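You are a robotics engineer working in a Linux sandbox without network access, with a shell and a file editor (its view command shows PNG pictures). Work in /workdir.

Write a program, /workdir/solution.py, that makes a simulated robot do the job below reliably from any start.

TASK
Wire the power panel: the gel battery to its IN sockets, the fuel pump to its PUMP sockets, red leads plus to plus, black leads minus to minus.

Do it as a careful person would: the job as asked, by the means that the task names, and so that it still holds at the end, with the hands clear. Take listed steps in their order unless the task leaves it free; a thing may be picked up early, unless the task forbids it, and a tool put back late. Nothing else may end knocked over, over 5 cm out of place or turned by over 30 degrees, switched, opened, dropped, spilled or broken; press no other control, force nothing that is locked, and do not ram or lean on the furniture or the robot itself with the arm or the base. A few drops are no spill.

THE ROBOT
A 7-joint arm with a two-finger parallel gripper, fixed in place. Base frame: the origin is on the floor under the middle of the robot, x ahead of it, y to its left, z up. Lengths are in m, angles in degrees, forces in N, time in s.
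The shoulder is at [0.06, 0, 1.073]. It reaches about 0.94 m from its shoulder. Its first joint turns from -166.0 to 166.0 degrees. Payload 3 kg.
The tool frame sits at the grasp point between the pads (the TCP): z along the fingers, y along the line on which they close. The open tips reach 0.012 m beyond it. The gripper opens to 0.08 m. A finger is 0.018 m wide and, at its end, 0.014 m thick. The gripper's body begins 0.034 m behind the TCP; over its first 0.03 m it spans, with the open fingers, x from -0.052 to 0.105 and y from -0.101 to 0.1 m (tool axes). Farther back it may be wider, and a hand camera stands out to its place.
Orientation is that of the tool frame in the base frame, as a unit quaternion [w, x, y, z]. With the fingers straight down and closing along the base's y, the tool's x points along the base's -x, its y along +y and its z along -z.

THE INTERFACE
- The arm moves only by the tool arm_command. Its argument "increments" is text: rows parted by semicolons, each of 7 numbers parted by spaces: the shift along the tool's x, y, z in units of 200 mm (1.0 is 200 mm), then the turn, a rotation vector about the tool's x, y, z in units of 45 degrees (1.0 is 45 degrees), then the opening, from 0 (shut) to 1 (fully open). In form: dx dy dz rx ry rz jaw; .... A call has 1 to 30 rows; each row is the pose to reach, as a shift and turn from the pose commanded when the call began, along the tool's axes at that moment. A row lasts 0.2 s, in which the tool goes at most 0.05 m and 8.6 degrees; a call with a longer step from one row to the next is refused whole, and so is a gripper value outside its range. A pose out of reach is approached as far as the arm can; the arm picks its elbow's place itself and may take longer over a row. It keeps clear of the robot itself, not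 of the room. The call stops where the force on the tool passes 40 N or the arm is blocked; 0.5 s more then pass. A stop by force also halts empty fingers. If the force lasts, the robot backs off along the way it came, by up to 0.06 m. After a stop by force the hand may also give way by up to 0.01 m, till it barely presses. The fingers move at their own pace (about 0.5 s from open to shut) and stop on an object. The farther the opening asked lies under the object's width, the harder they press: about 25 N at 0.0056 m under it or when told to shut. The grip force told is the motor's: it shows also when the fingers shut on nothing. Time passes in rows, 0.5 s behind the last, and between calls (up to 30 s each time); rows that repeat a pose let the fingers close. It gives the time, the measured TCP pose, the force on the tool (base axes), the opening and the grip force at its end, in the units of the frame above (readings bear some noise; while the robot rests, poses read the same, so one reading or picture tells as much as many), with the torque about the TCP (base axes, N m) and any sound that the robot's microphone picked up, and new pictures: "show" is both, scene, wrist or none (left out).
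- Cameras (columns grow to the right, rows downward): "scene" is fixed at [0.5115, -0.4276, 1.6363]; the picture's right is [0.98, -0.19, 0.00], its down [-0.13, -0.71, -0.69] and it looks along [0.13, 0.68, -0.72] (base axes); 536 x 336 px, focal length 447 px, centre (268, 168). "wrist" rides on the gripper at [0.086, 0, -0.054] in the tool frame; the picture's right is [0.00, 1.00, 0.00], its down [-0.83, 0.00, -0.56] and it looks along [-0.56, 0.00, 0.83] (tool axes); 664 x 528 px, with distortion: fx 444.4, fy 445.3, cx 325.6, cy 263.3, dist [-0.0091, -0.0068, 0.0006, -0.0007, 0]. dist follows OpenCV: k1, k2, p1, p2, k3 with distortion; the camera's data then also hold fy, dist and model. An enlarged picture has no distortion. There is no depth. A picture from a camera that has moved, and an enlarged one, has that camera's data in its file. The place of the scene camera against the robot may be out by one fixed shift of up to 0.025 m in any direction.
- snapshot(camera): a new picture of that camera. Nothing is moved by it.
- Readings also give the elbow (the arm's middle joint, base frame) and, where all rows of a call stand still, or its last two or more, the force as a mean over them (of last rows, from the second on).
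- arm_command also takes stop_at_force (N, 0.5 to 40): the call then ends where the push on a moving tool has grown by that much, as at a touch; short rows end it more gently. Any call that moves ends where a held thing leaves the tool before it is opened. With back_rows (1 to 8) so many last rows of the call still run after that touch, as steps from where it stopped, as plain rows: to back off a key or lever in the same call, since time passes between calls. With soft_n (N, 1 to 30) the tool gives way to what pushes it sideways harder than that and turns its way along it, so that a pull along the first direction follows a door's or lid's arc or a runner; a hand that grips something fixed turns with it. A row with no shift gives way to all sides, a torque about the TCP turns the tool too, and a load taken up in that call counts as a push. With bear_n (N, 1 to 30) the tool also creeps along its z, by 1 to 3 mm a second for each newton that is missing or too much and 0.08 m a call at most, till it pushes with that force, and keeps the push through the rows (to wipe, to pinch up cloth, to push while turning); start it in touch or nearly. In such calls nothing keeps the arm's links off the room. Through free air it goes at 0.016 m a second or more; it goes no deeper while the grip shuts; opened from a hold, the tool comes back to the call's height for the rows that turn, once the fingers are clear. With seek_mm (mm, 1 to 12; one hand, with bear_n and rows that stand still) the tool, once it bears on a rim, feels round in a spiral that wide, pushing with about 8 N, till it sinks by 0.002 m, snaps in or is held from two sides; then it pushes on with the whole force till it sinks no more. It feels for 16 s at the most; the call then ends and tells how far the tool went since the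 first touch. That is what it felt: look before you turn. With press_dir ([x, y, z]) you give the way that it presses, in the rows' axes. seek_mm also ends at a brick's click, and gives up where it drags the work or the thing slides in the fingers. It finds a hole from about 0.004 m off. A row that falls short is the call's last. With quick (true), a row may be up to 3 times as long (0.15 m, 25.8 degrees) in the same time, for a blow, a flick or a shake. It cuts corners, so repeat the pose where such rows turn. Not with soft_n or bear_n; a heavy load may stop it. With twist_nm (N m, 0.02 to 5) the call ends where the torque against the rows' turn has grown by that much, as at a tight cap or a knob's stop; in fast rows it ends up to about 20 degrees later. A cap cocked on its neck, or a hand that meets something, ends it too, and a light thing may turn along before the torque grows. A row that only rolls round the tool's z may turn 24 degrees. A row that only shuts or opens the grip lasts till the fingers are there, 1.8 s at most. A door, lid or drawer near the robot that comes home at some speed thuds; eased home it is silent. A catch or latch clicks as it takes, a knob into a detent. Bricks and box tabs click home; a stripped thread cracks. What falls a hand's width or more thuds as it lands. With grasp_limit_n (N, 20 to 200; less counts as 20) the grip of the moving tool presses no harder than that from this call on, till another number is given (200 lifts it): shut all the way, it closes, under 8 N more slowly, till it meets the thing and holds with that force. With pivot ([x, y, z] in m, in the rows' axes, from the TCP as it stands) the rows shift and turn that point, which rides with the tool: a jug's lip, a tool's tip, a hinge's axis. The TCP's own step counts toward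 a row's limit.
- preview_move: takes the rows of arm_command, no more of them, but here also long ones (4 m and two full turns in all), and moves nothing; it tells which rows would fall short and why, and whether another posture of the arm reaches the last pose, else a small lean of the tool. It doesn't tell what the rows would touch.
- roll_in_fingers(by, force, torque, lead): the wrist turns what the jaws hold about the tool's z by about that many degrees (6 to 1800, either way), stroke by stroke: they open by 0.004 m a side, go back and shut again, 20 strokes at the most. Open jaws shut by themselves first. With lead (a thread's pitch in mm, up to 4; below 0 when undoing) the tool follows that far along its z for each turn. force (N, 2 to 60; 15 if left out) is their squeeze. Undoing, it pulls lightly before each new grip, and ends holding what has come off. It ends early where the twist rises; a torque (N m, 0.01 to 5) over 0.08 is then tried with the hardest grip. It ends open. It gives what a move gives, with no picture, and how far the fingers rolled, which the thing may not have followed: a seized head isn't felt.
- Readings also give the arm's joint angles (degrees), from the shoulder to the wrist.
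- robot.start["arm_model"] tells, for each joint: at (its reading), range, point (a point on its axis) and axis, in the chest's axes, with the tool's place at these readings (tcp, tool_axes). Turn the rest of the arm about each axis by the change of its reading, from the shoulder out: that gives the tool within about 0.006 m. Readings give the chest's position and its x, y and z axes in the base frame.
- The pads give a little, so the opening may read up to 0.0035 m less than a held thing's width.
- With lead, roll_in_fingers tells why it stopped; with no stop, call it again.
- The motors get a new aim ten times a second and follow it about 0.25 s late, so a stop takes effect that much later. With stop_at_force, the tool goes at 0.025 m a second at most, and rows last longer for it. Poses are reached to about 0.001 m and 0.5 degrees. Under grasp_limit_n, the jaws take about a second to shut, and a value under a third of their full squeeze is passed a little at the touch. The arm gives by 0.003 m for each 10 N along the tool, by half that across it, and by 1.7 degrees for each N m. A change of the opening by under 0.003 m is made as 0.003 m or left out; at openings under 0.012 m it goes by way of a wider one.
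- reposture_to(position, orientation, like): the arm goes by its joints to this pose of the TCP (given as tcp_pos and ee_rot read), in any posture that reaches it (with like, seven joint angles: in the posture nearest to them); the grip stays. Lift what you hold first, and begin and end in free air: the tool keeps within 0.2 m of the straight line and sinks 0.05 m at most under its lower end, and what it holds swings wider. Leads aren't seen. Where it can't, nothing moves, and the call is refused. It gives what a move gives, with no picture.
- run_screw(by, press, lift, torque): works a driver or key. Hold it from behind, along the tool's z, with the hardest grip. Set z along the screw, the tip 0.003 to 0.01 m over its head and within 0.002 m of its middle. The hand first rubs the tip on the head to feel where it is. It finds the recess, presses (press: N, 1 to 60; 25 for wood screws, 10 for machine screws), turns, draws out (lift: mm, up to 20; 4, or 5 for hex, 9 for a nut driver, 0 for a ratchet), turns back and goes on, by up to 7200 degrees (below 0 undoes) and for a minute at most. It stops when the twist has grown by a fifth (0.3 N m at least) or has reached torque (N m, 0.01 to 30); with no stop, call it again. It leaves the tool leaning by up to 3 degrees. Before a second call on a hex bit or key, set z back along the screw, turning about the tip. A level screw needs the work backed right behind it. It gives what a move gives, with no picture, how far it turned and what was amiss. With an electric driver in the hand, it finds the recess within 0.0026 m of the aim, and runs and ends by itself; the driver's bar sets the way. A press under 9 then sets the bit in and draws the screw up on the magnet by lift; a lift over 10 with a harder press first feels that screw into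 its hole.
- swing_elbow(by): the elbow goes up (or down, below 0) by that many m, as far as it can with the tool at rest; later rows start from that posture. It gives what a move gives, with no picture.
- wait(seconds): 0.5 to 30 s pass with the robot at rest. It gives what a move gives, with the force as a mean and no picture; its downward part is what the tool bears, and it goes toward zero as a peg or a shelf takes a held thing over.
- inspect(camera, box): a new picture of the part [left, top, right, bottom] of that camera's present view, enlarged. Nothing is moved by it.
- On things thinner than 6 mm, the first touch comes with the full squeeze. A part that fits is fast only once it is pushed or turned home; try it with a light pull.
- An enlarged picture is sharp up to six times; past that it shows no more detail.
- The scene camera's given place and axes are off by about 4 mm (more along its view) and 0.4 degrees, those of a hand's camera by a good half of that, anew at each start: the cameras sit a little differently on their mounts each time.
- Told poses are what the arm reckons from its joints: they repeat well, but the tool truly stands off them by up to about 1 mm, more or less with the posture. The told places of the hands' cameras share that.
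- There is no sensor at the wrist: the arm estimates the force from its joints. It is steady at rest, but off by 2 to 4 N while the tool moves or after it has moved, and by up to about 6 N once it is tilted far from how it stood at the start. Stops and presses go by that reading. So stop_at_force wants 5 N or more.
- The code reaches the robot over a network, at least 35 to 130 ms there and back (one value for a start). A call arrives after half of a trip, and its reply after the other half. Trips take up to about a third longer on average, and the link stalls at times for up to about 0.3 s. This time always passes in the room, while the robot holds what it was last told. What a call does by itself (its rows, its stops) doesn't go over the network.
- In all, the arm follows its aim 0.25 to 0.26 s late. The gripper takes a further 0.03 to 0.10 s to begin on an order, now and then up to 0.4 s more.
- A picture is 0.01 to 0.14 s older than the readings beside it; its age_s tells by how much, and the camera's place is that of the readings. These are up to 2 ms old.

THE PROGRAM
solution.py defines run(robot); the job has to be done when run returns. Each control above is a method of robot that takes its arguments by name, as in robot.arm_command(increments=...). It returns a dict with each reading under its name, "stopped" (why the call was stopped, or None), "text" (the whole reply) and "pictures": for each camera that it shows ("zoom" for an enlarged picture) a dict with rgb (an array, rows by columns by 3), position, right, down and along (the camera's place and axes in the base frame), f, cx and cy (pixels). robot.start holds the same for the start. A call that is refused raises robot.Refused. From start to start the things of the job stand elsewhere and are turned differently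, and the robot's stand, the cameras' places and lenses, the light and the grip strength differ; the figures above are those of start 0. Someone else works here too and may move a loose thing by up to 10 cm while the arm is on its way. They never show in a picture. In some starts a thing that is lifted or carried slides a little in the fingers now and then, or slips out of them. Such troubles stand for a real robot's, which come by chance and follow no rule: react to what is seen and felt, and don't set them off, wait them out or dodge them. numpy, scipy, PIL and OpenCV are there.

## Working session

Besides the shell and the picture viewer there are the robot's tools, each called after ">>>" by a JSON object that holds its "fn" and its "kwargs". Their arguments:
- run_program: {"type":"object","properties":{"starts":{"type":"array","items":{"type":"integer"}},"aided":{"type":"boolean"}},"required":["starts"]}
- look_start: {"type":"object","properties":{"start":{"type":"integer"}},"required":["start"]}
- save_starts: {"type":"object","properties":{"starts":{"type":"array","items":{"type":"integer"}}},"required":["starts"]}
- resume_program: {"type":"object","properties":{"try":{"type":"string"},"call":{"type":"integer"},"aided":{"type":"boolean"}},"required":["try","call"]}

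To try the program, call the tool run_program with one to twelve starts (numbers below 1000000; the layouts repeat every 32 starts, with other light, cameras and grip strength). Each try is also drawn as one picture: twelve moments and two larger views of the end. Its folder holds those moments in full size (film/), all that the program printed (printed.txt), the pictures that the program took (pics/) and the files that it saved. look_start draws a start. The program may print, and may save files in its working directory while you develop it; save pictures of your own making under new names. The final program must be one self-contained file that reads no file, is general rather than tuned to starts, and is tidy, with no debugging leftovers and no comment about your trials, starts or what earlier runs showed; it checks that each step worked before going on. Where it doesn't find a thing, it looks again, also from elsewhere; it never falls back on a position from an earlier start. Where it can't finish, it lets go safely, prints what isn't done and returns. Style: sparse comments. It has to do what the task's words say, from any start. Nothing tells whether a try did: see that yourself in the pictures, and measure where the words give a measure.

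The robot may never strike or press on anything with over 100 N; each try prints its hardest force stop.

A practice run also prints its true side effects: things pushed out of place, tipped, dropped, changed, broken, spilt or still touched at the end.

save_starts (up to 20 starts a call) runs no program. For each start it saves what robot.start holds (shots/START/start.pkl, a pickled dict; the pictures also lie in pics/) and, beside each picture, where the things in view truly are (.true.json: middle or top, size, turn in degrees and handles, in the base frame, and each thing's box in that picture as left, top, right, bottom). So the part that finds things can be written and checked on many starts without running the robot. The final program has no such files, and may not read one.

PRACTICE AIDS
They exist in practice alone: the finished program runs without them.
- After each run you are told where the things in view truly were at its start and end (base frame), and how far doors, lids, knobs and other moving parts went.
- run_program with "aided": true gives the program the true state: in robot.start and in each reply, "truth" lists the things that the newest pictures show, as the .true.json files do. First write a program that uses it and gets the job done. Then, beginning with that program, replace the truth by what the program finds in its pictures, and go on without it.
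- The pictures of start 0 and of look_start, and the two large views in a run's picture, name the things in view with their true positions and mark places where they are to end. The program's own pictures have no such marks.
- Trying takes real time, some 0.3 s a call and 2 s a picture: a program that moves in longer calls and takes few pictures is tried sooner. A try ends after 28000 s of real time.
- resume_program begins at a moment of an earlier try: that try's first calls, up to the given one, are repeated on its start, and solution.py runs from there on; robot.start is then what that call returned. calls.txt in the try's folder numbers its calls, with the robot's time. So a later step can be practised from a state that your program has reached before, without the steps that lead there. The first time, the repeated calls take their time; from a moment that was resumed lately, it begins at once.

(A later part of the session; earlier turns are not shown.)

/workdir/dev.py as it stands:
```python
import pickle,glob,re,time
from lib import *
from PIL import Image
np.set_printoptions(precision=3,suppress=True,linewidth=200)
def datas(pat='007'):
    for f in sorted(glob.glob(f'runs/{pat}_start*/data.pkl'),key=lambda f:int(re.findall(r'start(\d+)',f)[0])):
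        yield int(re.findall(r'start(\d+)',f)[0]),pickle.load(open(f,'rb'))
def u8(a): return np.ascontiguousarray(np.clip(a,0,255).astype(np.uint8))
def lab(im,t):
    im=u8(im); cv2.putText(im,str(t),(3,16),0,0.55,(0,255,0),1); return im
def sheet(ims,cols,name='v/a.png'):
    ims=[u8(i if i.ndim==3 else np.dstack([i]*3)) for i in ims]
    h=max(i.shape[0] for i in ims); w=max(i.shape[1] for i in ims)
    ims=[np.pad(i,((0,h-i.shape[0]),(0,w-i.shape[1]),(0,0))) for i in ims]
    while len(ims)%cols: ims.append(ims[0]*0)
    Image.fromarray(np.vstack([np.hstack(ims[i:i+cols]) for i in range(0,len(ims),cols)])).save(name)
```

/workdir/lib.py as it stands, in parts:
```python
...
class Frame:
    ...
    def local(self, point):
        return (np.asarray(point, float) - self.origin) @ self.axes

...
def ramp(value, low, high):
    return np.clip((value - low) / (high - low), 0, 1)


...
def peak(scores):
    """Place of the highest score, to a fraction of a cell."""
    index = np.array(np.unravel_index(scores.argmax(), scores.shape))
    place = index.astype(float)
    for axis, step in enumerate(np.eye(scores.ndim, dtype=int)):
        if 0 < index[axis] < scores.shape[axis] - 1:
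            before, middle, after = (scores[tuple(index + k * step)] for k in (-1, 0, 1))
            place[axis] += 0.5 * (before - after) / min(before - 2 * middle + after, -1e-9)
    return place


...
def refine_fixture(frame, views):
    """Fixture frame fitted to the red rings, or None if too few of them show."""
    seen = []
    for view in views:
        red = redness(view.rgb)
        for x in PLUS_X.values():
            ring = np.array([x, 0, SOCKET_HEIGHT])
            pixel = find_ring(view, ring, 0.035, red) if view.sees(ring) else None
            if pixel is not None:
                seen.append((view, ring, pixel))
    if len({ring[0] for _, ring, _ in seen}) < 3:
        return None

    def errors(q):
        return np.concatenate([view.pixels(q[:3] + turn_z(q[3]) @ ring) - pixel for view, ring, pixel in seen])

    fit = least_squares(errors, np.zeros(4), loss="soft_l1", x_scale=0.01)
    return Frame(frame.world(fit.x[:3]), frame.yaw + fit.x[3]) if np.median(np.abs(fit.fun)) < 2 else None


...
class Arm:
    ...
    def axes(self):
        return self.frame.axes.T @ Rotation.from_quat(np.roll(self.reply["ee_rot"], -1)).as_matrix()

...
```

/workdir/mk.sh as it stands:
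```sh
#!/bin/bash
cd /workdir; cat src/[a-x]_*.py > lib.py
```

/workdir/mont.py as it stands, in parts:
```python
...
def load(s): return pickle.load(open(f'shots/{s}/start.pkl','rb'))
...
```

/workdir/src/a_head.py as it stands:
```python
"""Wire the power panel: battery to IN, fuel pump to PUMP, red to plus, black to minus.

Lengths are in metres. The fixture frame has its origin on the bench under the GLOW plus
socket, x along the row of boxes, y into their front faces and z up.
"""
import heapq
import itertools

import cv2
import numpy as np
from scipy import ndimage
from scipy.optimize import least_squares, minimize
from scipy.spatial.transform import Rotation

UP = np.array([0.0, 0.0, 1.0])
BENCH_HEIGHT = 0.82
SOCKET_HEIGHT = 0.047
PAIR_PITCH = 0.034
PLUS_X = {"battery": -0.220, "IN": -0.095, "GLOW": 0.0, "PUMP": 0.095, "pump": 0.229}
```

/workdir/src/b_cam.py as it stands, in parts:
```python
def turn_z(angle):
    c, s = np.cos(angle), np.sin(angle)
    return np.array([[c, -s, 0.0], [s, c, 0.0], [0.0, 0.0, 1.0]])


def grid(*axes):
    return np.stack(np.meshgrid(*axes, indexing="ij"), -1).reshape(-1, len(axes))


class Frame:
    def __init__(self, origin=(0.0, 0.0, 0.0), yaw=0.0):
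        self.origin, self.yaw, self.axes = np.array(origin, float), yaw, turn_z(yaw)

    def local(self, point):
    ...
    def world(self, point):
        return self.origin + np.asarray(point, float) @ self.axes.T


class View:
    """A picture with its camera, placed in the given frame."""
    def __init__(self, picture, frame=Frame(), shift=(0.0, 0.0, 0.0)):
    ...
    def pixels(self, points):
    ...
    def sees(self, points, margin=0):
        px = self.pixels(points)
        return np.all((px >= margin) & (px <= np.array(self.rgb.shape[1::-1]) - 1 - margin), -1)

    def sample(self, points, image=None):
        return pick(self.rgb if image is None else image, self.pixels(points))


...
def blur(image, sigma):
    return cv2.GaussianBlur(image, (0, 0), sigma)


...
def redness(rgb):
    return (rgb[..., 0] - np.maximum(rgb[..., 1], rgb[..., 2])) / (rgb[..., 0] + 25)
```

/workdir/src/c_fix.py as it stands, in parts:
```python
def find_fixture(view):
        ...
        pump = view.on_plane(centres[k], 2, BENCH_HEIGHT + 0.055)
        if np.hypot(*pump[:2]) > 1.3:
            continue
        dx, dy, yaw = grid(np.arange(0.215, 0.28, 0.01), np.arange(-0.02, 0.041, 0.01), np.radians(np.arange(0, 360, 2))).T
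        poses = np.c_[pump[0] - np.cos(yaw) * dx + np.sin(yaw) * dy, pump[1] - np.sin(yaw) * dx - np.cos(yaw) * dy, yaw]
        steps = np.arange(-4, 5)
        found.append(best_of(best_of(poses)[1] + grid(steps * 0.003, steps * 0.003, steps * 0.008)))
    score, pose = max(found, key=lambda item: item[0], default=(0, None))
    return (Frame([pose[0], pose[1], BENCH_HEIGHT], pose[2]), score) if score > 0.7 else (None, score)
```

```bash
cd /workdir; sed -i 's/^SOCKET_HEIGHT = .*/SOCKET_HEIGHT = 0.048/' src/a_head.py; cat > src/d_ring.py <<'E'

def peak(scores):
    """Place of the highest score, to a fraction of a cell."""
    index = np.array(np.unravel_index(scores.argmax(), scores.shape))
    place = index.astype(float)
    for axis, step in enumerate(np.eye(scores.ndim, dtype=int)):
        if 0 < index[axis] < scores.shape[axis] - 1:
            before, middle, after = (scores[tuple(index + k * step)] for k in (-1, 0, 1))
            place[axis] += 0.5 * (before - after) / min(before - 2 * middle + after, -1e-9)
    return place


def find_ring(view, image, guess, reach, bands, cell):
    """Middle of the pattern of (inner radius, outer radius, value) bands near `guess` on the front face."""
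    half = round(1.25 * bands[-1][1] / cell)
    span = half + round(reach / cell)
    radius = np.hypot(*np.ogrid[-half:half + 1, -half:half + 1]) * cell
    template = sum(value * ((radius >= inner) & (radius < outer)) for inner, outer, value in bands)
    steps = np.arange(-span, span + 1) * cell
    patch = view.sample(guess + grid(steps, [0], steps).reshape(len(steps), len(steps), 3), image)
    scores = cv2.matchTemplate(patch, blur(template.astype(np.float32), 1.5), cv2.TM_CCOEFF_NORMED)
    dx, dz = (peak(scores) - (span - half)) * cell
    centre = guess + [dx, 0, dz]
    return centre if scores.max() > 0.68 and view.sees(centre, 25) else None


def refine_fixture(frame, views):
    """Fixture frame fitted to the red rings, or None if too few of them show."""
    seen = []
    for view in views:
        red = redness(view.rgb)
        for x in PLUS_X.values():
            ring = np.array([x, 0, SOCKET_HEIGHT])
            centre = find_ring(view, red, ring, 0.035, [(0.0045, 0.009, 1)], 0.0003) if view.sees(ring) else None
            if centre is not None:
                seen.append((view, ring, view.pixels(centre)))
    if len({ring[0] for _, ring, _ in seen}) < 4:
        return None

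    def errors(q):
        return np.concatenate([view.pixels(q[:3] + turn_z(q[3]) @ ring) - pixel for view, ring, pixel in seen])

    fit = least_squares(errors, np.zeros(4), loss="soft_l1", x_scale=0.01)
    return Frame(frame.world(fit.x[:3]), frame.yaw + fit.x[3]) if np.median(np.abs(fit.fun)) < 2 else None


def find_hole(view, guess):
    return find_ring(view, view.rgb.mean(-1), guess, 0.004, [(0, 0.0023, -0.8), (0.0025, 0.0032, 1)], 0.0001)


def camera_shift(views, gap):
    """Error of the hand camera's told place, from the edges between the white fingers and their pads.

    The views are given in the tool frame.
    """
    slope = sum(cv2.Sobel(blur(np.log(view.rgb.mean(-1) + 20), 1.0), cv2.CV_32F, 1, 0) for view in views)
    edge = np.r_[grid([0.009], [gap / 2 + 0.0094], np.linspace(-0.004, 0.007, 16)),
                 grid(np.linspace(-0.003, 0.007, 16), [gap / 2 + 0.008], [-0.0062])]
    points, side = np.r_[edge, edge * [1, -1, 1]], np.repeat([1, -1], len(edge))
    view = views[0]

    def contrast(shifts, image):
        return (view.sample(points - (shifts @ view.axes)[..., None, :], image) * side).mean(-1)

    across, along = np.arange(-14, 15) * 0.0005, np.arange(-28, 29) * 0.0005
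    shifts = grid(across, across, along)
    best = shifts[contrast(shifts, blur(slope, 1.5)).argmax()]
    for step in (0.0002, 0.00004):
        shifts = best + grid(*[np.arange(-6, 7) * step] * 3)
        best = shifts[contrast(shifts, slope).argmax()]
    return best

E
python3 - <<'E'
import re
s=open('/workdir/src/b_cam.py').read()
s=s.replace('''    def __init__(self, origin=(0.0, 0.0, 0.0), yaw=0.0):
        self.origin, self.yaw, self.axes = np.array(origin, float), yaw, turn_z(yaw)
''','''    def __init__(self, origin=(0.0, 0.0, 0.0), axes=np.eye(3)):
        self.origin, self.axes = np.array(origin, float), axes
''')
open('/workdir/src/b_cam.py','w').write(s)
s=open('/workdir/src/c_fix.py').read().replace("BENCH_HEIGHT], pose[2])","BENCH_HEIGHT], turn_z(pose[2]))"); open('/workdir/src/c_fix.py','w').write(s)
s=open('/workdir/src/d_ring.py').read().replace("frame.yaw + fit.x[3])","frame.axes @ turn_z(fit.x[3]))"); open('/workdir/src/d_ring.py','w').write(s)
E
cat >> dev.py <<'E'
def toolframe(rep): return Frame(rep['tcp_pos'],Rotation.from_quat(np.roll(rep['ee_rot'],-1)).as_matrix())
def fyaw(fr): return np.arctan2(fr.axes[1,0],fr.axes[0,0])
def prep(D):
    sh=D['shots']; S=camera_shift([View(sh[f's{i}']['pic'],toolframe(sh[f's{i}']['reply'])) for i in range(3)],0.08)
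    fr=Frame(D['frame'][0],turn_z(D['frame'][1])); fr=refine_fixture(fr,[View(sh[f's{i}']['pic'],fr,S) for i in range(3)])
    return S,fr
E
./mk.sh; python3 - <<'E'
from dev import *
S0=np.load('shifts.npy'); A=[]
for s in range(32):
    d=pickle.load(open(f'shots/{s}/start.pkl','rb')); A.append(camera_shift([View(d['pictures']['wrist'],toolframe(d))],0.08))
A=np.array(A)*1000; print('mean',A.mean(0),'sd',A.std(0),abs(A).max(0)); print('diff',[(i,(A[i]-S0[i]*1000).round(1)) for i in range(32) if abs(A[i]-S0[i]*1000).max()>0.5])
H=[]
for s,D in datas():
    S,fr=prep(D); row=[]
    h=D['shots']['h0']; S2=camera_shift([View(h['pic'],toolframe(h['reply']))],h['reply']['opening'])
    for n in ['battery','IN','PUMP','pump']:
        v=View(D['shots'][n]['pic'],fr,S)
        for k in (0,1):
            g=np.array([PLUS_X[n]+k*PAIR_PITCH,0,SOCKET_HEIGHT]); c=find_hole(v,g); row.append((c-g)[[0,2]]*1000 if c is not None else [np.nan]*2)
    row=np.array(row); H.append(row); print(s,(S*1000-A[s]).round(1),(S2*1000-A[s]).round(1),f'{fr.origin[2]*1000:.1f}',row[:,0].round(1),row[:,1].round(1))
print(np.nanmean(H,0).T,np.nanstd(H,0).T)
E
```

```text
mean [ 0.364  0.007 -0.038] sd [1.441 1.481 3.494] [3.8  3.92 8.88]
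diff [(5, array([0.1, 0.3, 0.5])), (6, array([0.2, 0.6, 0.7])), (9, array([-0.1, -0.3, -0.7])), (14, array([ 0.6,  0.7, -0.2])), (15, array([0.7, 0.6, 0.2])), (21, array([-0.5,  0.4,  1.1])), (26, array([-0.6, -0.7, -0.1])), (30, array([ 1.2, -0.1, -0.9]))]
1 [-0.2 -1.1 -0.9] [-0.  -0.3 -0.1] 820.2 [0.7 0.7 0.5 0.6 0.8 0.9 1.6 1.8] [-0.  -0.1  0.  -0.1 -0.4 -0.4 -0.4 -0.5]
3 [-0.5 -0.1  0. ] [-0.6  0.4  0.1] 820.4 [-0.3 -0.1 -0.2  0.   0.   0.2  0.8  1.1] [-0.  -0.1  0.1  0.   0.1 -0.   0.1 -0. ]
5 [-0.4 -0.5 -0.2] [-0.  -0.7 -0.3] 820.4 [0.2 0.3 0.2 0.2 0.3 0.3 1.4 1.5] [-0.2 -0.2 -0.7 -0.6 -0.5 -0.5 -0.2 -0.1]
6 [-0.3 -1.  -0.7] [-0.2 -0.8 -0.7] 820.2 [-0.6 -0.5 -0.9 -0.7 -0.4 -0.3  0.5  0.7] [-0.3 -0.3  0.   0.  -0.1 -0.1 -0.2 -0.2]
9 [0.1 0.6 0.6] [0.2 0.1 1. ] 821.2 [-0.5 -0.  -0.1  0.3 -0.   0.4  1.   1.5] [-0.2 -0.3 -0.2 -0.2 -0.4 -0.4 -0.  -0. ]
10 [-0.3  0.5  0.3] [-0.7  0.4  0.5] 820.0 [-0.4 -0.3 -0.3 -0.2 -0.3 -0.2  0.5  0.5] [-0.3 -0.2  0.1  0.2  0.2  0.3 -0.1  0. ]
14 [-0.7 -0.9  0.5] [-0.7 -0.7  0. ] 819.4 [0.5 0.5 0.5 0.5 0.1 0.1 1.3 1.3] [-0.   0.  -0.  -0.  -0.2 -0.2  0.1  0.1]
15 [-0.3 -0.7 -0.8] [-0.7 -0.8 -0.2] 820.5 [-1.2 -1.  -1.4 -1.2 -1.3 -1.1 -0.6 -0.5] [-0.6 -0.3 -0.7 -0.4 -0.6 -0.3 -0.4 -0.2]
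17 [0.3 0.5 0.4] [0.3 0.4 0.5] 819.8 [-0.4 -0.3 -0.5 -0.4 -0.5 -0.5  0.4  0.3] [0.1 0.1 0.  0.  0.3 0.3 0.3 0.4]
21 [ 0.4 -0.9 -1.1] [ 1.  -0.8 -2.1] 820.4 [-0.2 -0.1 -0.2 -0.1 -0.1  0.   1.   1.1] [-0.7 -0.6 -0.8 -0.6 -0.5 -0.3 -0.7 -0.5]
26 [ 0.7 -0.1  0.5] [0.7 0.2 0.3] 819.8 [ 0.1  0.2  0.1  0.2 -0.3 -0.2  0.3  0.5] [-0.6 -0.6 -0.5 -0.5 -0.4 -0.5 -0.8 -0.9]
30 [-0.9  0.3  0.4] [-1.7  0.   0.6] 819.6 [-0.4 -0.3 -0.1  0.1 -0.5 -0.4  0.2  0.3] [ 0.4  0.5  0.3  0.4  0.3  0.4 -0.1 -0.1]
[[-0.206 -0.087 -0.2   -0.07  -0.186 -0.069  0.719  0.841]
 [-0.208 -0.174 -0.189 -0.151 -0.193 -0.146 -0.201 -0.16 ]] [[0.48  0.432 0.512 0.494 0.472 0.498 0.598 0.628]
 [0.318 0.299 0.346 0.317 0.313 0.311 0.314 0.319]]
```

```bash
cd /workdir; sed -i 's/"pump": 0.229/"pump": 0.230/' src/a_head.py; ./mk.sh; cat >> dev.py <<'E'
def truth_plugs(D,fr):
    T={}
    for s in D['shots'].values():
        for t in s['truth']:
            if 'plug' in t['name']: T[tuple(t['centre'])]=t
    P=[]
    for t in T.values():
        c=fr.local(t['centre']); yaw=(np.radians(t['yaw'])-fyaw(fr)+np.pi)%(2*np.pi)-np.pi
        P.append((t['name'].split()[0],np.array([c[0],c[1],yaw])))
    return sorted(P,key=lambda p:p[1][0])
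E
python3 - <<'E'
from dev import *
ims=[]
for s,D in datas():
    if s not in (1,10,17,30): continue
    S,fr=prep(D); P=truth_plugs(D,fr)
    row=[]
    for col in ('red','black'):
      for kind in ('s','h'):
        i=[i for i,p in enumerate(P) if p[0]==col][0 if col=='red' else 3]; q=P[i][1]
        n=f'h{i}' if kind=='h' else 's%d'%np.argmin(abs(np.array([-0.24,0,0.26])-q[0]))
        v=View(D['shots'][n]['pic'],fr,S)
        W=lambda p:np.array([q[0],q[1],0.006])+np.array(p)@turn_z(q[2]).T
        c=v.pixels(W([0,-0.004,0])); r=36 if kind=='s' else 70; k=130/r
        M=np.array([[-k,0,100+k*c[0]],[0,-k,130+k*c[1]]]); im=u8(cv2.warpAffine(v.rgb,M,(200,260),flags=cv2.INTER_CUBIC)); raw=im.copy()
        for p in list(grid([-0.006,0.006],[-0.021,0.007],[-0.006,0.006]))+[[0,0.021,0],[0,-0.031,0]]:
            cv2.circle(im,tuple(np.round(M@np.r_[v.pixels(W(p)),1]).astype(int)),1,(0,255,0),-1)
        ims.append(lab(im,f'{s}{n}'))
sheet(ims,8)
E
```

```text
(no output)
```

View /workdir/v/a.png

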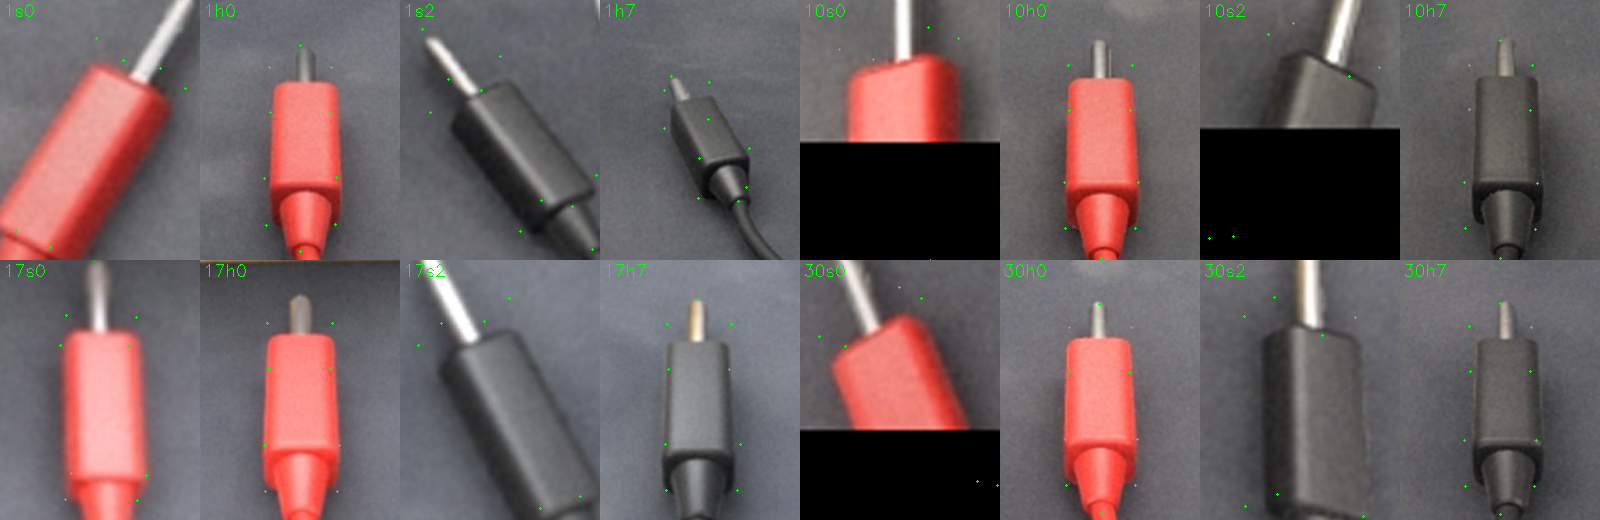

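```bash
cd /workdir; python3 - <<'E'
from dev import *
ims=[]
for s,D in datas():
    S,fr=prep(D); P=truth_plugs(D,fr)
    v=View(D['shots']['s1']['pic'],fr,S); G=np.log(blur(v.rgb,0.8)+8)
    q=[p[1] for p in P if p[0]=='black' and abs(p[1][0])<0.16][0]
    W=lambda p:np.array([q[0],q[1],0.0])+np.array(p)@turn_z(q[2]).T
    ins=v.sample(W(grid(np.linspace(-0.003,0.003,4),np.linspace(-0.017,0.001,9),[0.012])),G)
    bg=v.sample(grid(np.linspace(-0.15,0.15,60),np.linspace(-0.14,-0.03,30),[0]),G); m=np.median(bg,0); d=ins.mean(0)-m
    C=bg[:,2]-(bg[:,0]+bg[:,1])/2; mad=lambda a:1.48*np.median(abs(a-np.median(a)))
    print(s,np.exp(m).round(),'plug d',d.round(2),'C',(d[2]-d[:2].mean()).round(3),'bg sd L',mad(bg.mean(1)).round(3),'C',mad(C).round(3))
    if s in (5,10,14,15,17,30):
        d=G-m; L=d.mean(-1); L=L-cv2.resize(ndimage.median_filter(L[::6,::6],11),L.shape[::-1]); C=blur(d[...,2]-d[...,:2].mean(-1),0.8)
        F=ramp(-(L+5*C),0.15,0.7)*(1-ramp(redness(v.rgb),0.03,0.12))*(1-ramp(L,0.15,0.35))
        ims+= [lab(v.rgb[::-1,::-1][300:],s),F[::-1,::-1][300:]*255]
sheet([cv2.resize(u8(i),None,fx=0.7,fy=0.7,interpolation=cv2.INTER_AREA) for i in ims],4)
E
```

```text
1 [115. 116. 121.] plug d [0.28 0.26 0.21] C -0.067 bg sd L 0.067 C 0.012
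3 [110. 108. 110.] plug d [0.13 0.12 0.07] C -0.059 bg sd L 0.074 C 0.012
5 [133. 138. 151.] plug d [0.09 0.08 0.03] C -0.051 bg sd L 0.093 C 0.014
6 [101. 107. 115.] plug d [0.21 0.21 0.16] C -0.048 bg sd L 0.118 C 0.012
9 [103. 105. 109.] plug d [0.21 0.19 0.14] C -0.062 bg sd L 0.07 C 0.012
10 [125. 122. 121.] plug d [0.13 0.12 0.07] C -0.06 bg sd L 0.061 C 0.013
14 [ 99. 103. 114.] plug d [0.13 0.13 0.09] C -0.034 bg sd L 0.085 C 0.013
15 [105. 114. 125.] plug d [ 0.02  0.   -0.03] C -0.044 bg sd L 0.072 C 0.013
17 [135. 137. 148.] plug d [0.16 0.15 0.11] C -0.05 bg sd L 0.07 C 0.012
21 [ 95. 103. 114.] plug d [0.23 0.22 0.18] C -0.045 bg sd L 0.131 C 0.013
26 [104. 104. 110.] plug d [0.09 0.08 0.03] C -0.047 bg sd L 0.071 C 0.012
30 [112. 110. 115.] plug d [ 0.06  0.04 -0.  ] C -0.052 bg sd L 0.076 C 0.013
```

View /workdir/v/a.png

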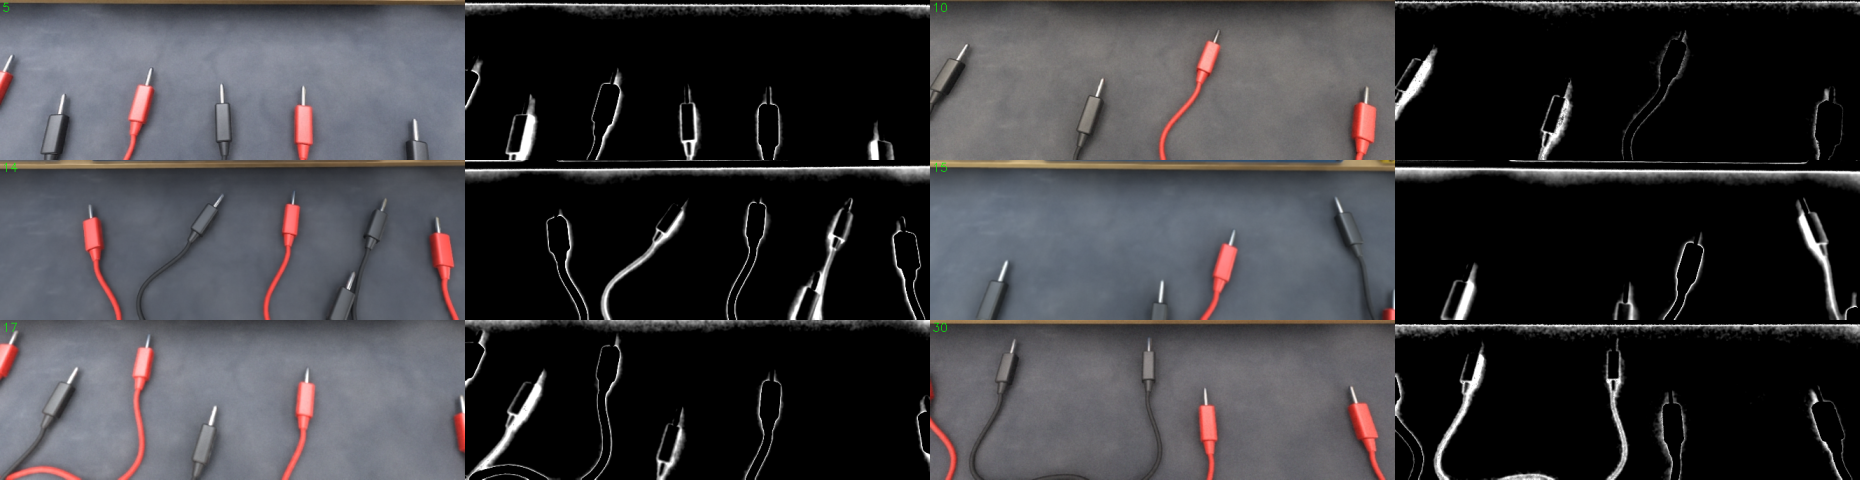

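```bash
cd /workdir; python3 - <<'E'
from dev import *
rows=[]
for s,D in datas():
    S,fr=prep(D); P=truth_plugs(D,fr)
    for n,sh in D['shots'].items():
        v=View(sh['pic'],fr,S); G=np.log(blur(v.rgb,0.8)+8)
        for col,q in P:
            if col!='black': continue
            W=lambda p:np.array([q[0],q[1],0.0])+np.array(p)@turn_z(q[2]).T
            pts=W(grid(np.linspace(-0.003,0.003,4),np.linspace(-0.017,0.001,9),[0.012])); out=W(grid([-0.025,-0.02,0.02,0.025],np.linspace(-0.017,0.01,9),[0.0]))
            if not v.sees(pts).all() or v.pixels(pts)[:,1].max()>370: continue
            d=v.sample(pts,G).mean(0)-np.median(v.sample(out,G),0); e=v.eye-W([0,0,0]); 
            rows.append((np.degrees(np.arctan2(e[2],np.hypot(*e[:2]))),np.degrees(np.arctan2(e[0],-e[1])),d.mean(),d[2]-d[:2].mean()))
R=np.array(rows)
for a in range(10,90,10):
    for lo,hi in [(-180,-30),(-30,30),(30,180)]:
        r=R[(R[:,0]>=a)&(R[:,0]<a+10)&(R[:,1]>=lo)&(R[:,1]<hi)]
        if len(r): print(a,(lo,hi),len(r),'L',np.percentile(r[:,2],[0,50,100]).round(2),'C',np.percentile(r[:,3],[0,50,100]).round(2))
E
```

```text
20 (-180, -30) 4 L [-0.21 -0.15 -0.04] C [-0.09 -0.04  0.01]
20 (30, 180) 1 L [0.09 0.09 0.09] C [-0.02 -0.02 -0.02]
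30 (-180, -30) 3 L [-0.2  -0.19 -0.17] C [-0.12 -0.06 -0.02]
30 (-30, 30) 6 L [-0.2  -0.15 -0.06] C [-0.07 -0.07 -0.02]
30 (30, 180) 2 L [-0.12 -0.03  0.07] C [-0.08 -0.07 -0.06]
40 (-180, -30) 7 L [-0.4  -0.14  0.08] C [-0.08 -0.06 -0.05]
40 (-30, 30) 52 L [-0.22 -0.04  0.07] C [-0.12 -0.06 -0.02]
40 (30, 180) 4 L [0.09 0.09 0.1 ] C [-0.07 -0.06 -0.05]
50 (-180, -30) 7 L [-0.05 -0.03  0.06] C [-0.07 -0.06 -0.04]
50 (-30, 30) 10 L [-0.29 -0.14  0.04] C [-0.11 -0.07 -0.04]
50 (30, 180) 9 L [-0.05  0.17  0.21] C [-0.07 -0.05 -0.03]
60 (-180, -30) 14 L [-0.09  0.06  0.19] C [-0.07 -0.06 -0.04]
60 (-30, 30) 7 L [0.14 0.17 0.23] C [-0.07 -0.06 -0.05]
60 (30, 180) 5 L [-0.06  0.02  0.18] C [-0.06 -0.05 -0.04]
70 (-180, -30) 1 L [0.05 0.05 0.05] C [-0.06 -0.06 -0.06]
70 (-30, 30) 9 L [0.06 0.15 0.24] C [-0.07 -0.06 -0.05]
70 (30, 180) 1 L [0.15 0.15 0.15] C [-0.07 -0.07 -0.07]
80 (-30, 30) 1 L [0.03 0.03 0.03] C [-0.05 -0.05 -0.05]
```

```bash
cd /workdir; python3 - <<'E'
from dev import *
ims=[]
for s,D in datas():
    if s in (1,5,14,15,21,26):
        S,fr=prep(D)
        for n in ['s2','h3' if 'h3' in D['shots'] else 'h4']:
            v=View(D['shots'][n]['pic'],fr,S); G=np.log(v.rgb+8)
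            med=lambda a:cv2.resize(ndimage.median_filter(blur(a,2)[::8,::8],11),a.shape[::-1])
            L=blur(G.mean(-1),0.7); L=L-med(L); C=blur(G[...,2]-G[...,1],1.5); C=C-med(C)
            F=np.maximum(ramp(-L,0.08,0.35),ramp(-C,0.012,0.045))*(1-ramp(redness(blur(v.rgb,1)),0.08,0.16))
            ims+= [lab(v.rgb[::-1,::-1][280:],s),F[::-1,::-1][280:]*255]
sheet([cv2.resize(u8(i),None,fx=0.62,fy=0.62,interpolation=cv2.INTER_AREA) for i in ims],4)
E
```

```text
(no output)
```

View /workdir/v/a.png

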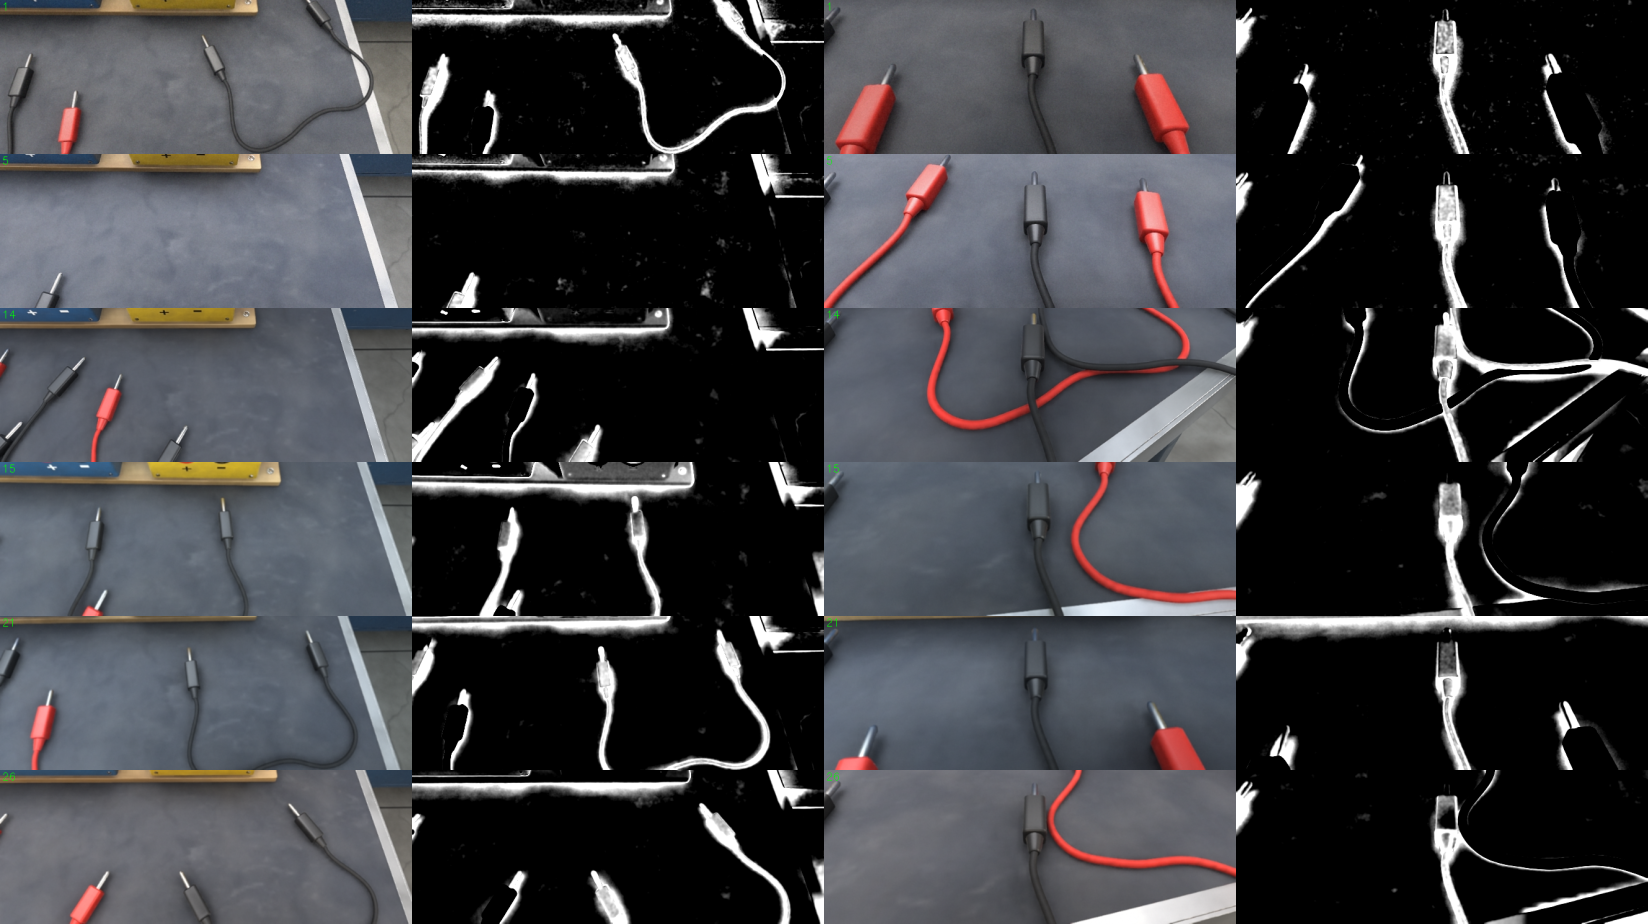

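```bash
cd /workdir; cat > src/e_plug.py <<'E'

# A plug's own axes: y runs from the cord to the pin's tip, with the origin half way along the plug.
PLUG_HALF_WIDTH, PLUG_ROUNDING = 0.006, 0.0017
PLUG_REAR, PLUG_FRONT, PLUG_TIP, PLUG_TAIL = -0.021, 0.005, 0.021, -0.031


def wrap(angle):
    return (angle + np.pi) % (2 * np.pi) - np.pi


def plug_points(poses, points):
    """Points of plugs that lie on the bench at the (x, y, yaw) poses."""
    poses, (x, y, z) = np.asarray(poses), np.moveaxis(np.asarray(points, float), -1, 0)
    cos, sin = np.cos(poses[..., 2:]), np.sin(poses[..., 2:])
    return np.stack([poses[..., :1] + cos * x - sin * y, poses[..., 1:2] + sin * x + cos * y,
                     PLUG_HALF_WIDTH + z + 0 * cos], -1)


class BenchPicture:
    """Finds the loose plugs in a picture of the bench."""

    def __init__(self, view):
        self.view = view
        self.log = blur(np.log(view.rgb + 8), 0.6)
        red = redness(blur(view.rgb, 0.7))
        shade = self.off_bench(self.log.mean(-1))
        tint = self.off_bench(blur(self.log[..., 2] - self.log[..., 1], 1.3))
        black = np.maximum(ramp(-shade, 0.08, 0.35), ramp(-tint, 0.01, 0.04) * (1 - ramp(shade, 0.35, 0.5)))
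        self.maps = {"red": ramp(red, 0.22, 0.34), "black": black * (1 - ramp(red, 0.08, 0.16))}

    @staticmethod
    def off_bench(image):
        return image - cv2.resize(ndimage.median_filter(blur(image, 2)[::8, ::8], 13), image.shape[::-1])

    def edge_score(self, poses, reach):
        """How well all parts of a plug's outline show at each pose."""
        sight = plug_points(poses, [[0, -0.008, 0]])[:, 0] - self.view.eye
        across = np.cos(poses[:, 2]) * sight[:, 0] + np.sin(poses[:, 2]) * sight[:, 1]
        normal = np.stack([-sight[:, 2], 0 * across, across], -1)[:, None] / np.hypot(across, sight[:, 2])[:, None, None]
        corner = (PLUG_HALF_WIDTH - PLUG_ROUNDING) * np.sign(normal) + PLUG_ROUNDING * normal
        steps = np.linspace(0, 1, 5)[:, None]
        along = np.array([0.0, 1.0, 0.0])
        parts = []
        for side in (-1, 1):
            parts += [((-0.018 + 0.02 * steps) * along + side * corner, normal),
                      ((0.012 + 0.007 * steps) * along + side * 0.002 * normal, normal),
                      ((-0.0255 - 0.005 * steps) * along + side * (0.0038 - 0.001 * steps) * normal, normal)]
        for y in (PLUG_FRONT - 0.0005, PLUG_REAR + 0.0005):
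            parts.append(((steps - 0.5) * [0.008, 0, 0] + [0, y, 0.0055] + 0 * normal, along + 0 * normal))
        points = np.concatenate([p for p, _ in parts], 1)
        offsets = reach * np.concatenate([n + 0 * p for p, n in parts], 1)
        step = (self.view.sample(plug_points(poses, points + offsets), self.log)
                - self.view.sample(plug_points(poses, points - offsets), self.log))
        step = np.sqrt((step ** 2).mean(-1))
        strength = (step / (step + 0.2)).reshape(len(poses), len(parts), -1).mean(-1)
        return np.exp(np.log(strength + 0.02) @ (np.array([2, 1, 1, 2, 1, 1, 2, 2]) / 12))

    def colour_score(self, poses, colour):
        body = self.view.sample(plug_points(poses, grid([-0.0035, 0, 0.0035], [-0.017, -0.008, 0.001], [0.006])), self.maps[colour])
        cone = self.view.sample(plug_points(poses, grid([0], [-0.026, -0.029, -0.032], [0.001])), self.maps[colour])
        return np.sqrt(np.minimum(2 * body.mean(-1), 1) * np.minimum(1.5 * cone.mean(-1), 1))

    def fit(self, poses, colour):
        """Score and pose of the best plug among or next to the poses."""
        scores = self.edge_score(poses, 0.0013) * self.colour_score(poses, colour)
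        pose = poses[scores.argmax()]
        if scores.max() > 0.2:
            for step, reach in ((0.0006, 0.0008), (0.00025, 0.0006)):
                poses = pose + grid(*[np.arange(-3, 4) * step] * 2, np.arange(-3, 4) * step * 50)
                pose = poses[self.edge_score(poses, reach).argmax()]
        return float((self.edge_score(pose[None], 0.0008) * self.colour_score(pose[None], colour))[0]), pose

    def blobs(self, colour):
        """Poses where a patch of the colour has about a plug body's shape."""
        xs, ys = np.arange(-0.5, 0.5, 0.0015), np.arange(-0.26, 0.08, 0.0015)
        points = grid(xs, ys, [PLUG_HALF_WIDTH]).reshape(len(xs), len(ys), 3)
        free = (points[..., 1] < -0.008) | (np.abs(points[..., 0]) > 0.33)
        flat = (self.view.sample(points, self.maps[colour]) * self.view.sees(points) * free).astype(np.float32)
        dx, dy = np.mgrid[-15:16, -15:16] * 0.0015
        yaws, responses = np.radians(np.arange(0, 180, 15)), []
        for yaw in yaws:
            across, along = np.abs(dx * np.cos(yaw) + dy * np.sin(yaw)), np.abs(dy * np.cos(yaw) - dx * np.sin(yaw))
            inside, beside = (across < 0.0065) & (along < 0.014), (across > 0.011) & (across < 0.016) & (along < 0.014)
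            responses.append(cv2.filter2D(flat, -1, inside / inside.sum() - 0.5 * beside / beside.sum()))
        best = np.max(responses, 0)
        i, j = np.nonzero((best == ndimage.maximum_filter(best, 11)) & (best > 0.35))
        order = np.argsort(-best[i, j])[:24]
        return np.c_[xs[i], ys[j], yaws[np.argmax(responses, 0)[i, j]]][order]

    def plugs(self, colour):
        """Scores and poses of the plugs of one colour."""
        tries = grid(np.arange(-4, 5) * 0.0015, np.arange(-7, 8) * 0.002, np.radians([-18, -9, 0, 9, 18]))
        found = []
        for x, y, yaw in self.blobs(colour):
            poses = []
            for heading in (yaw, yaw + np.pi):
                body = [x, y] + tries[:, :2] @ turn_z(heading)[:2, :2].T
                yaws = wrap(heading + tries[:, 2])
                poses.append(np.c_[body + 0.008 * np.c_[-np.sin(yaws), np.cos(yaws)], yaws])
            found.append(self.fit(np.concatenate(poses), colour))
        kept = []
        for score, pose in sorted(found, key=lambda item: -item[0]):
            whole = self.view.sees(plug_points(pose, [[0, PLUG_TIP, 0], [0, PLUG_TAIL, 0]]), 4).all()
            if score > 0.2 and whole and all(apart(pose, other) > 0.0115 for _, other in kept):
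                kept.append((score, pose))
        return kept


def apart(pose, other):
    """Least distance between the axes of two plug bodies."""
    axis = grid([0], np.linspace(PLUG_REAR, PLUG_FRONT, 7), [0])
    return np.linalg.norm(plug_points(pose, axis)[:, None] - plug_points(other, axis), axis=-1).min()

E
./mk.sh; cat > t_plug.py <<'E'
from dev import *
import sys
E={'s':[],'h':[]}; FP=[]; miss=[]; T=[]
for s,D in datas():
    S,fr=prep(D); P=truth_plugs(D,fr)
    for n,sh in D['shots'].items():
        if n[0] not in 'sh' or n[1:] in ('1','3','5','7') and n[0]=='h': continue
        t=time.time(); v=View(sh['pic'],fr,S); B=BenchPicture(v)
        for col in ('red','black'):
            F=B.plugs(col); used=set()
            for c,q in P:
                if c!=col: continue
                m=[i for i,(sc,p) in enumerate(F) if np.hypot(*(p-q)[:2])<0.006 and abs(wrap(p[2]-q[2]))<0.3]
                pts=plug_points(q,[[0,0.021,0],[0,-0.031,0]])
                vis=v.sees(pts,6).all() and v.pixels(pts)[:,1].max()<375 and np.linalg.norm(pts[0]-v.eye)<0.36
                used|=set(m)
                if m and vis:
                    d=F[m[0]][1]-q; E[n[0]].append((col=='red',F[m[0]][0],*(d[:2]@turn_z(q[2])[:2,:2]*1000),np.degrees(wrap(d[2]))))
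                elif vis: miss.append((s,n,col,q.round(3),round(B.fit(q+grid([-.001,0,.001],[-.001,0,.001],[0]),col)[0],2)))
            FP+=[(round(F[i][0],2),s,n,col,F[i][1].round(3)) for i in range(len(F)) if i not in used]
        T.append(time.time()-t)
for k in E:
    for r in (1,0):
        e=np.array([x[1:] for x in E[k] if x[0]==r]); print(k,'red' if r else 'black',len(e),'score',np.percentile(e[:,0],[0,5,50]).round(2),'mean',e[:,1:].mean(0).round(2),'sd',e[:,1:].std(0).round(2),'max',abs(e[:,1:]).max(0).round(1))
print('miss',len(miss)); [print('  ',m) for m in miss[:10]]
print('FP',len(FP)); [print('  ',m) for m in sorted(FP,key=lambda m:-m[0])[:10]]; print('time',np.mean(T))
E
python3 t_plug.py
```

```text
s red 42 score [0.32 0.55 0.68] mean [ 0.23 -0.27  0.16] sd [0.83 0.92 0.63] max [1.9 2.  1.5]
s black 32 score [0.52 0.53 0.58] mean [ 1.09 -0.48  0.37] sd [1.45 1.06 1.95] max [3.8 2.5 4.8]
h red 34 score [0.45 0.62 0.68] mean [-0.11 -0.55  0.3 ] sd [1.16 0.81 2.5 ] max [ 5.   3.1 14.1]
h black 27 score [0.48 0.49 0.56] mean [ 0.45 -0.82 -0.19] sd [0.74 0.79 1.05] max [2.8 2.6 4. ]
miss 20
   (1, 'h6', 'black', array([0.388, 0.006, 0.438]), 0.61)
   (3, 's1', 'black', array([-0.02 , -0.074, -0.072]), 0.56)
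   (3, 'h6', 'red', array([ 0.142, -0.073,  0.05 ]), 0.63)
   (5, 'h6', 'black', array([ 0.143, -0.124, -0.209]), 0.62)
   (6, 's0', 'black', array([-0.065, -0.087, -0.245]), 0.59)
   (6, 's1', 'black', array([ 0.117, -0.067,  0.069]), 0.63)
   (6, 'h4', 'red', array([ 0.148, -0.034, -0.   ]), 0.7)
   (6, 'h4', 'black', array([ 0.061, -0.12 , -0.28 ]), 0.55)
   (6, 'h4', 'black', array([ 0.117, -0.067,  0.069]), 0.54)
   (9, 's0', 'black', array([-0.165, -0.091,  0.069]), 0.63)
FP 319
   (0.68, 6, 'h4', 'red', array([ 0.147, -0.051,  3.097]))
   (0.63, 9, 's0', 'black', array([-0.166, -0.106, -3.075]))
   (0.6, 3, 'h6', 'black', array([ 0.106, -0.174, -1.526]))
   (0.59, 30, 's0', 'black', array([-0.151, -0.059, -3.129]))
   (0.58, 3, 's1', 'black', array([-0.021, -0.089,  3.045]))
   (0.57, 5, 'h6', 'black', array([ 0.14 , -0.14 ,  2.905]))
   (0.57, 6, 's0', 'black', array([-0.071, -0.103,  2.88 ]))
   (0.57, 9, 's1', 'black', array([-0.04 , -0.096, -3.142]))
   (0.55, 17, 's0', 'black', array([-0.153, -0.092,  2.892]))
   (0.55, 26, 's0', 'black', array([-0.132, -0.108,  2.897]))
time 0.5254356603364687
```

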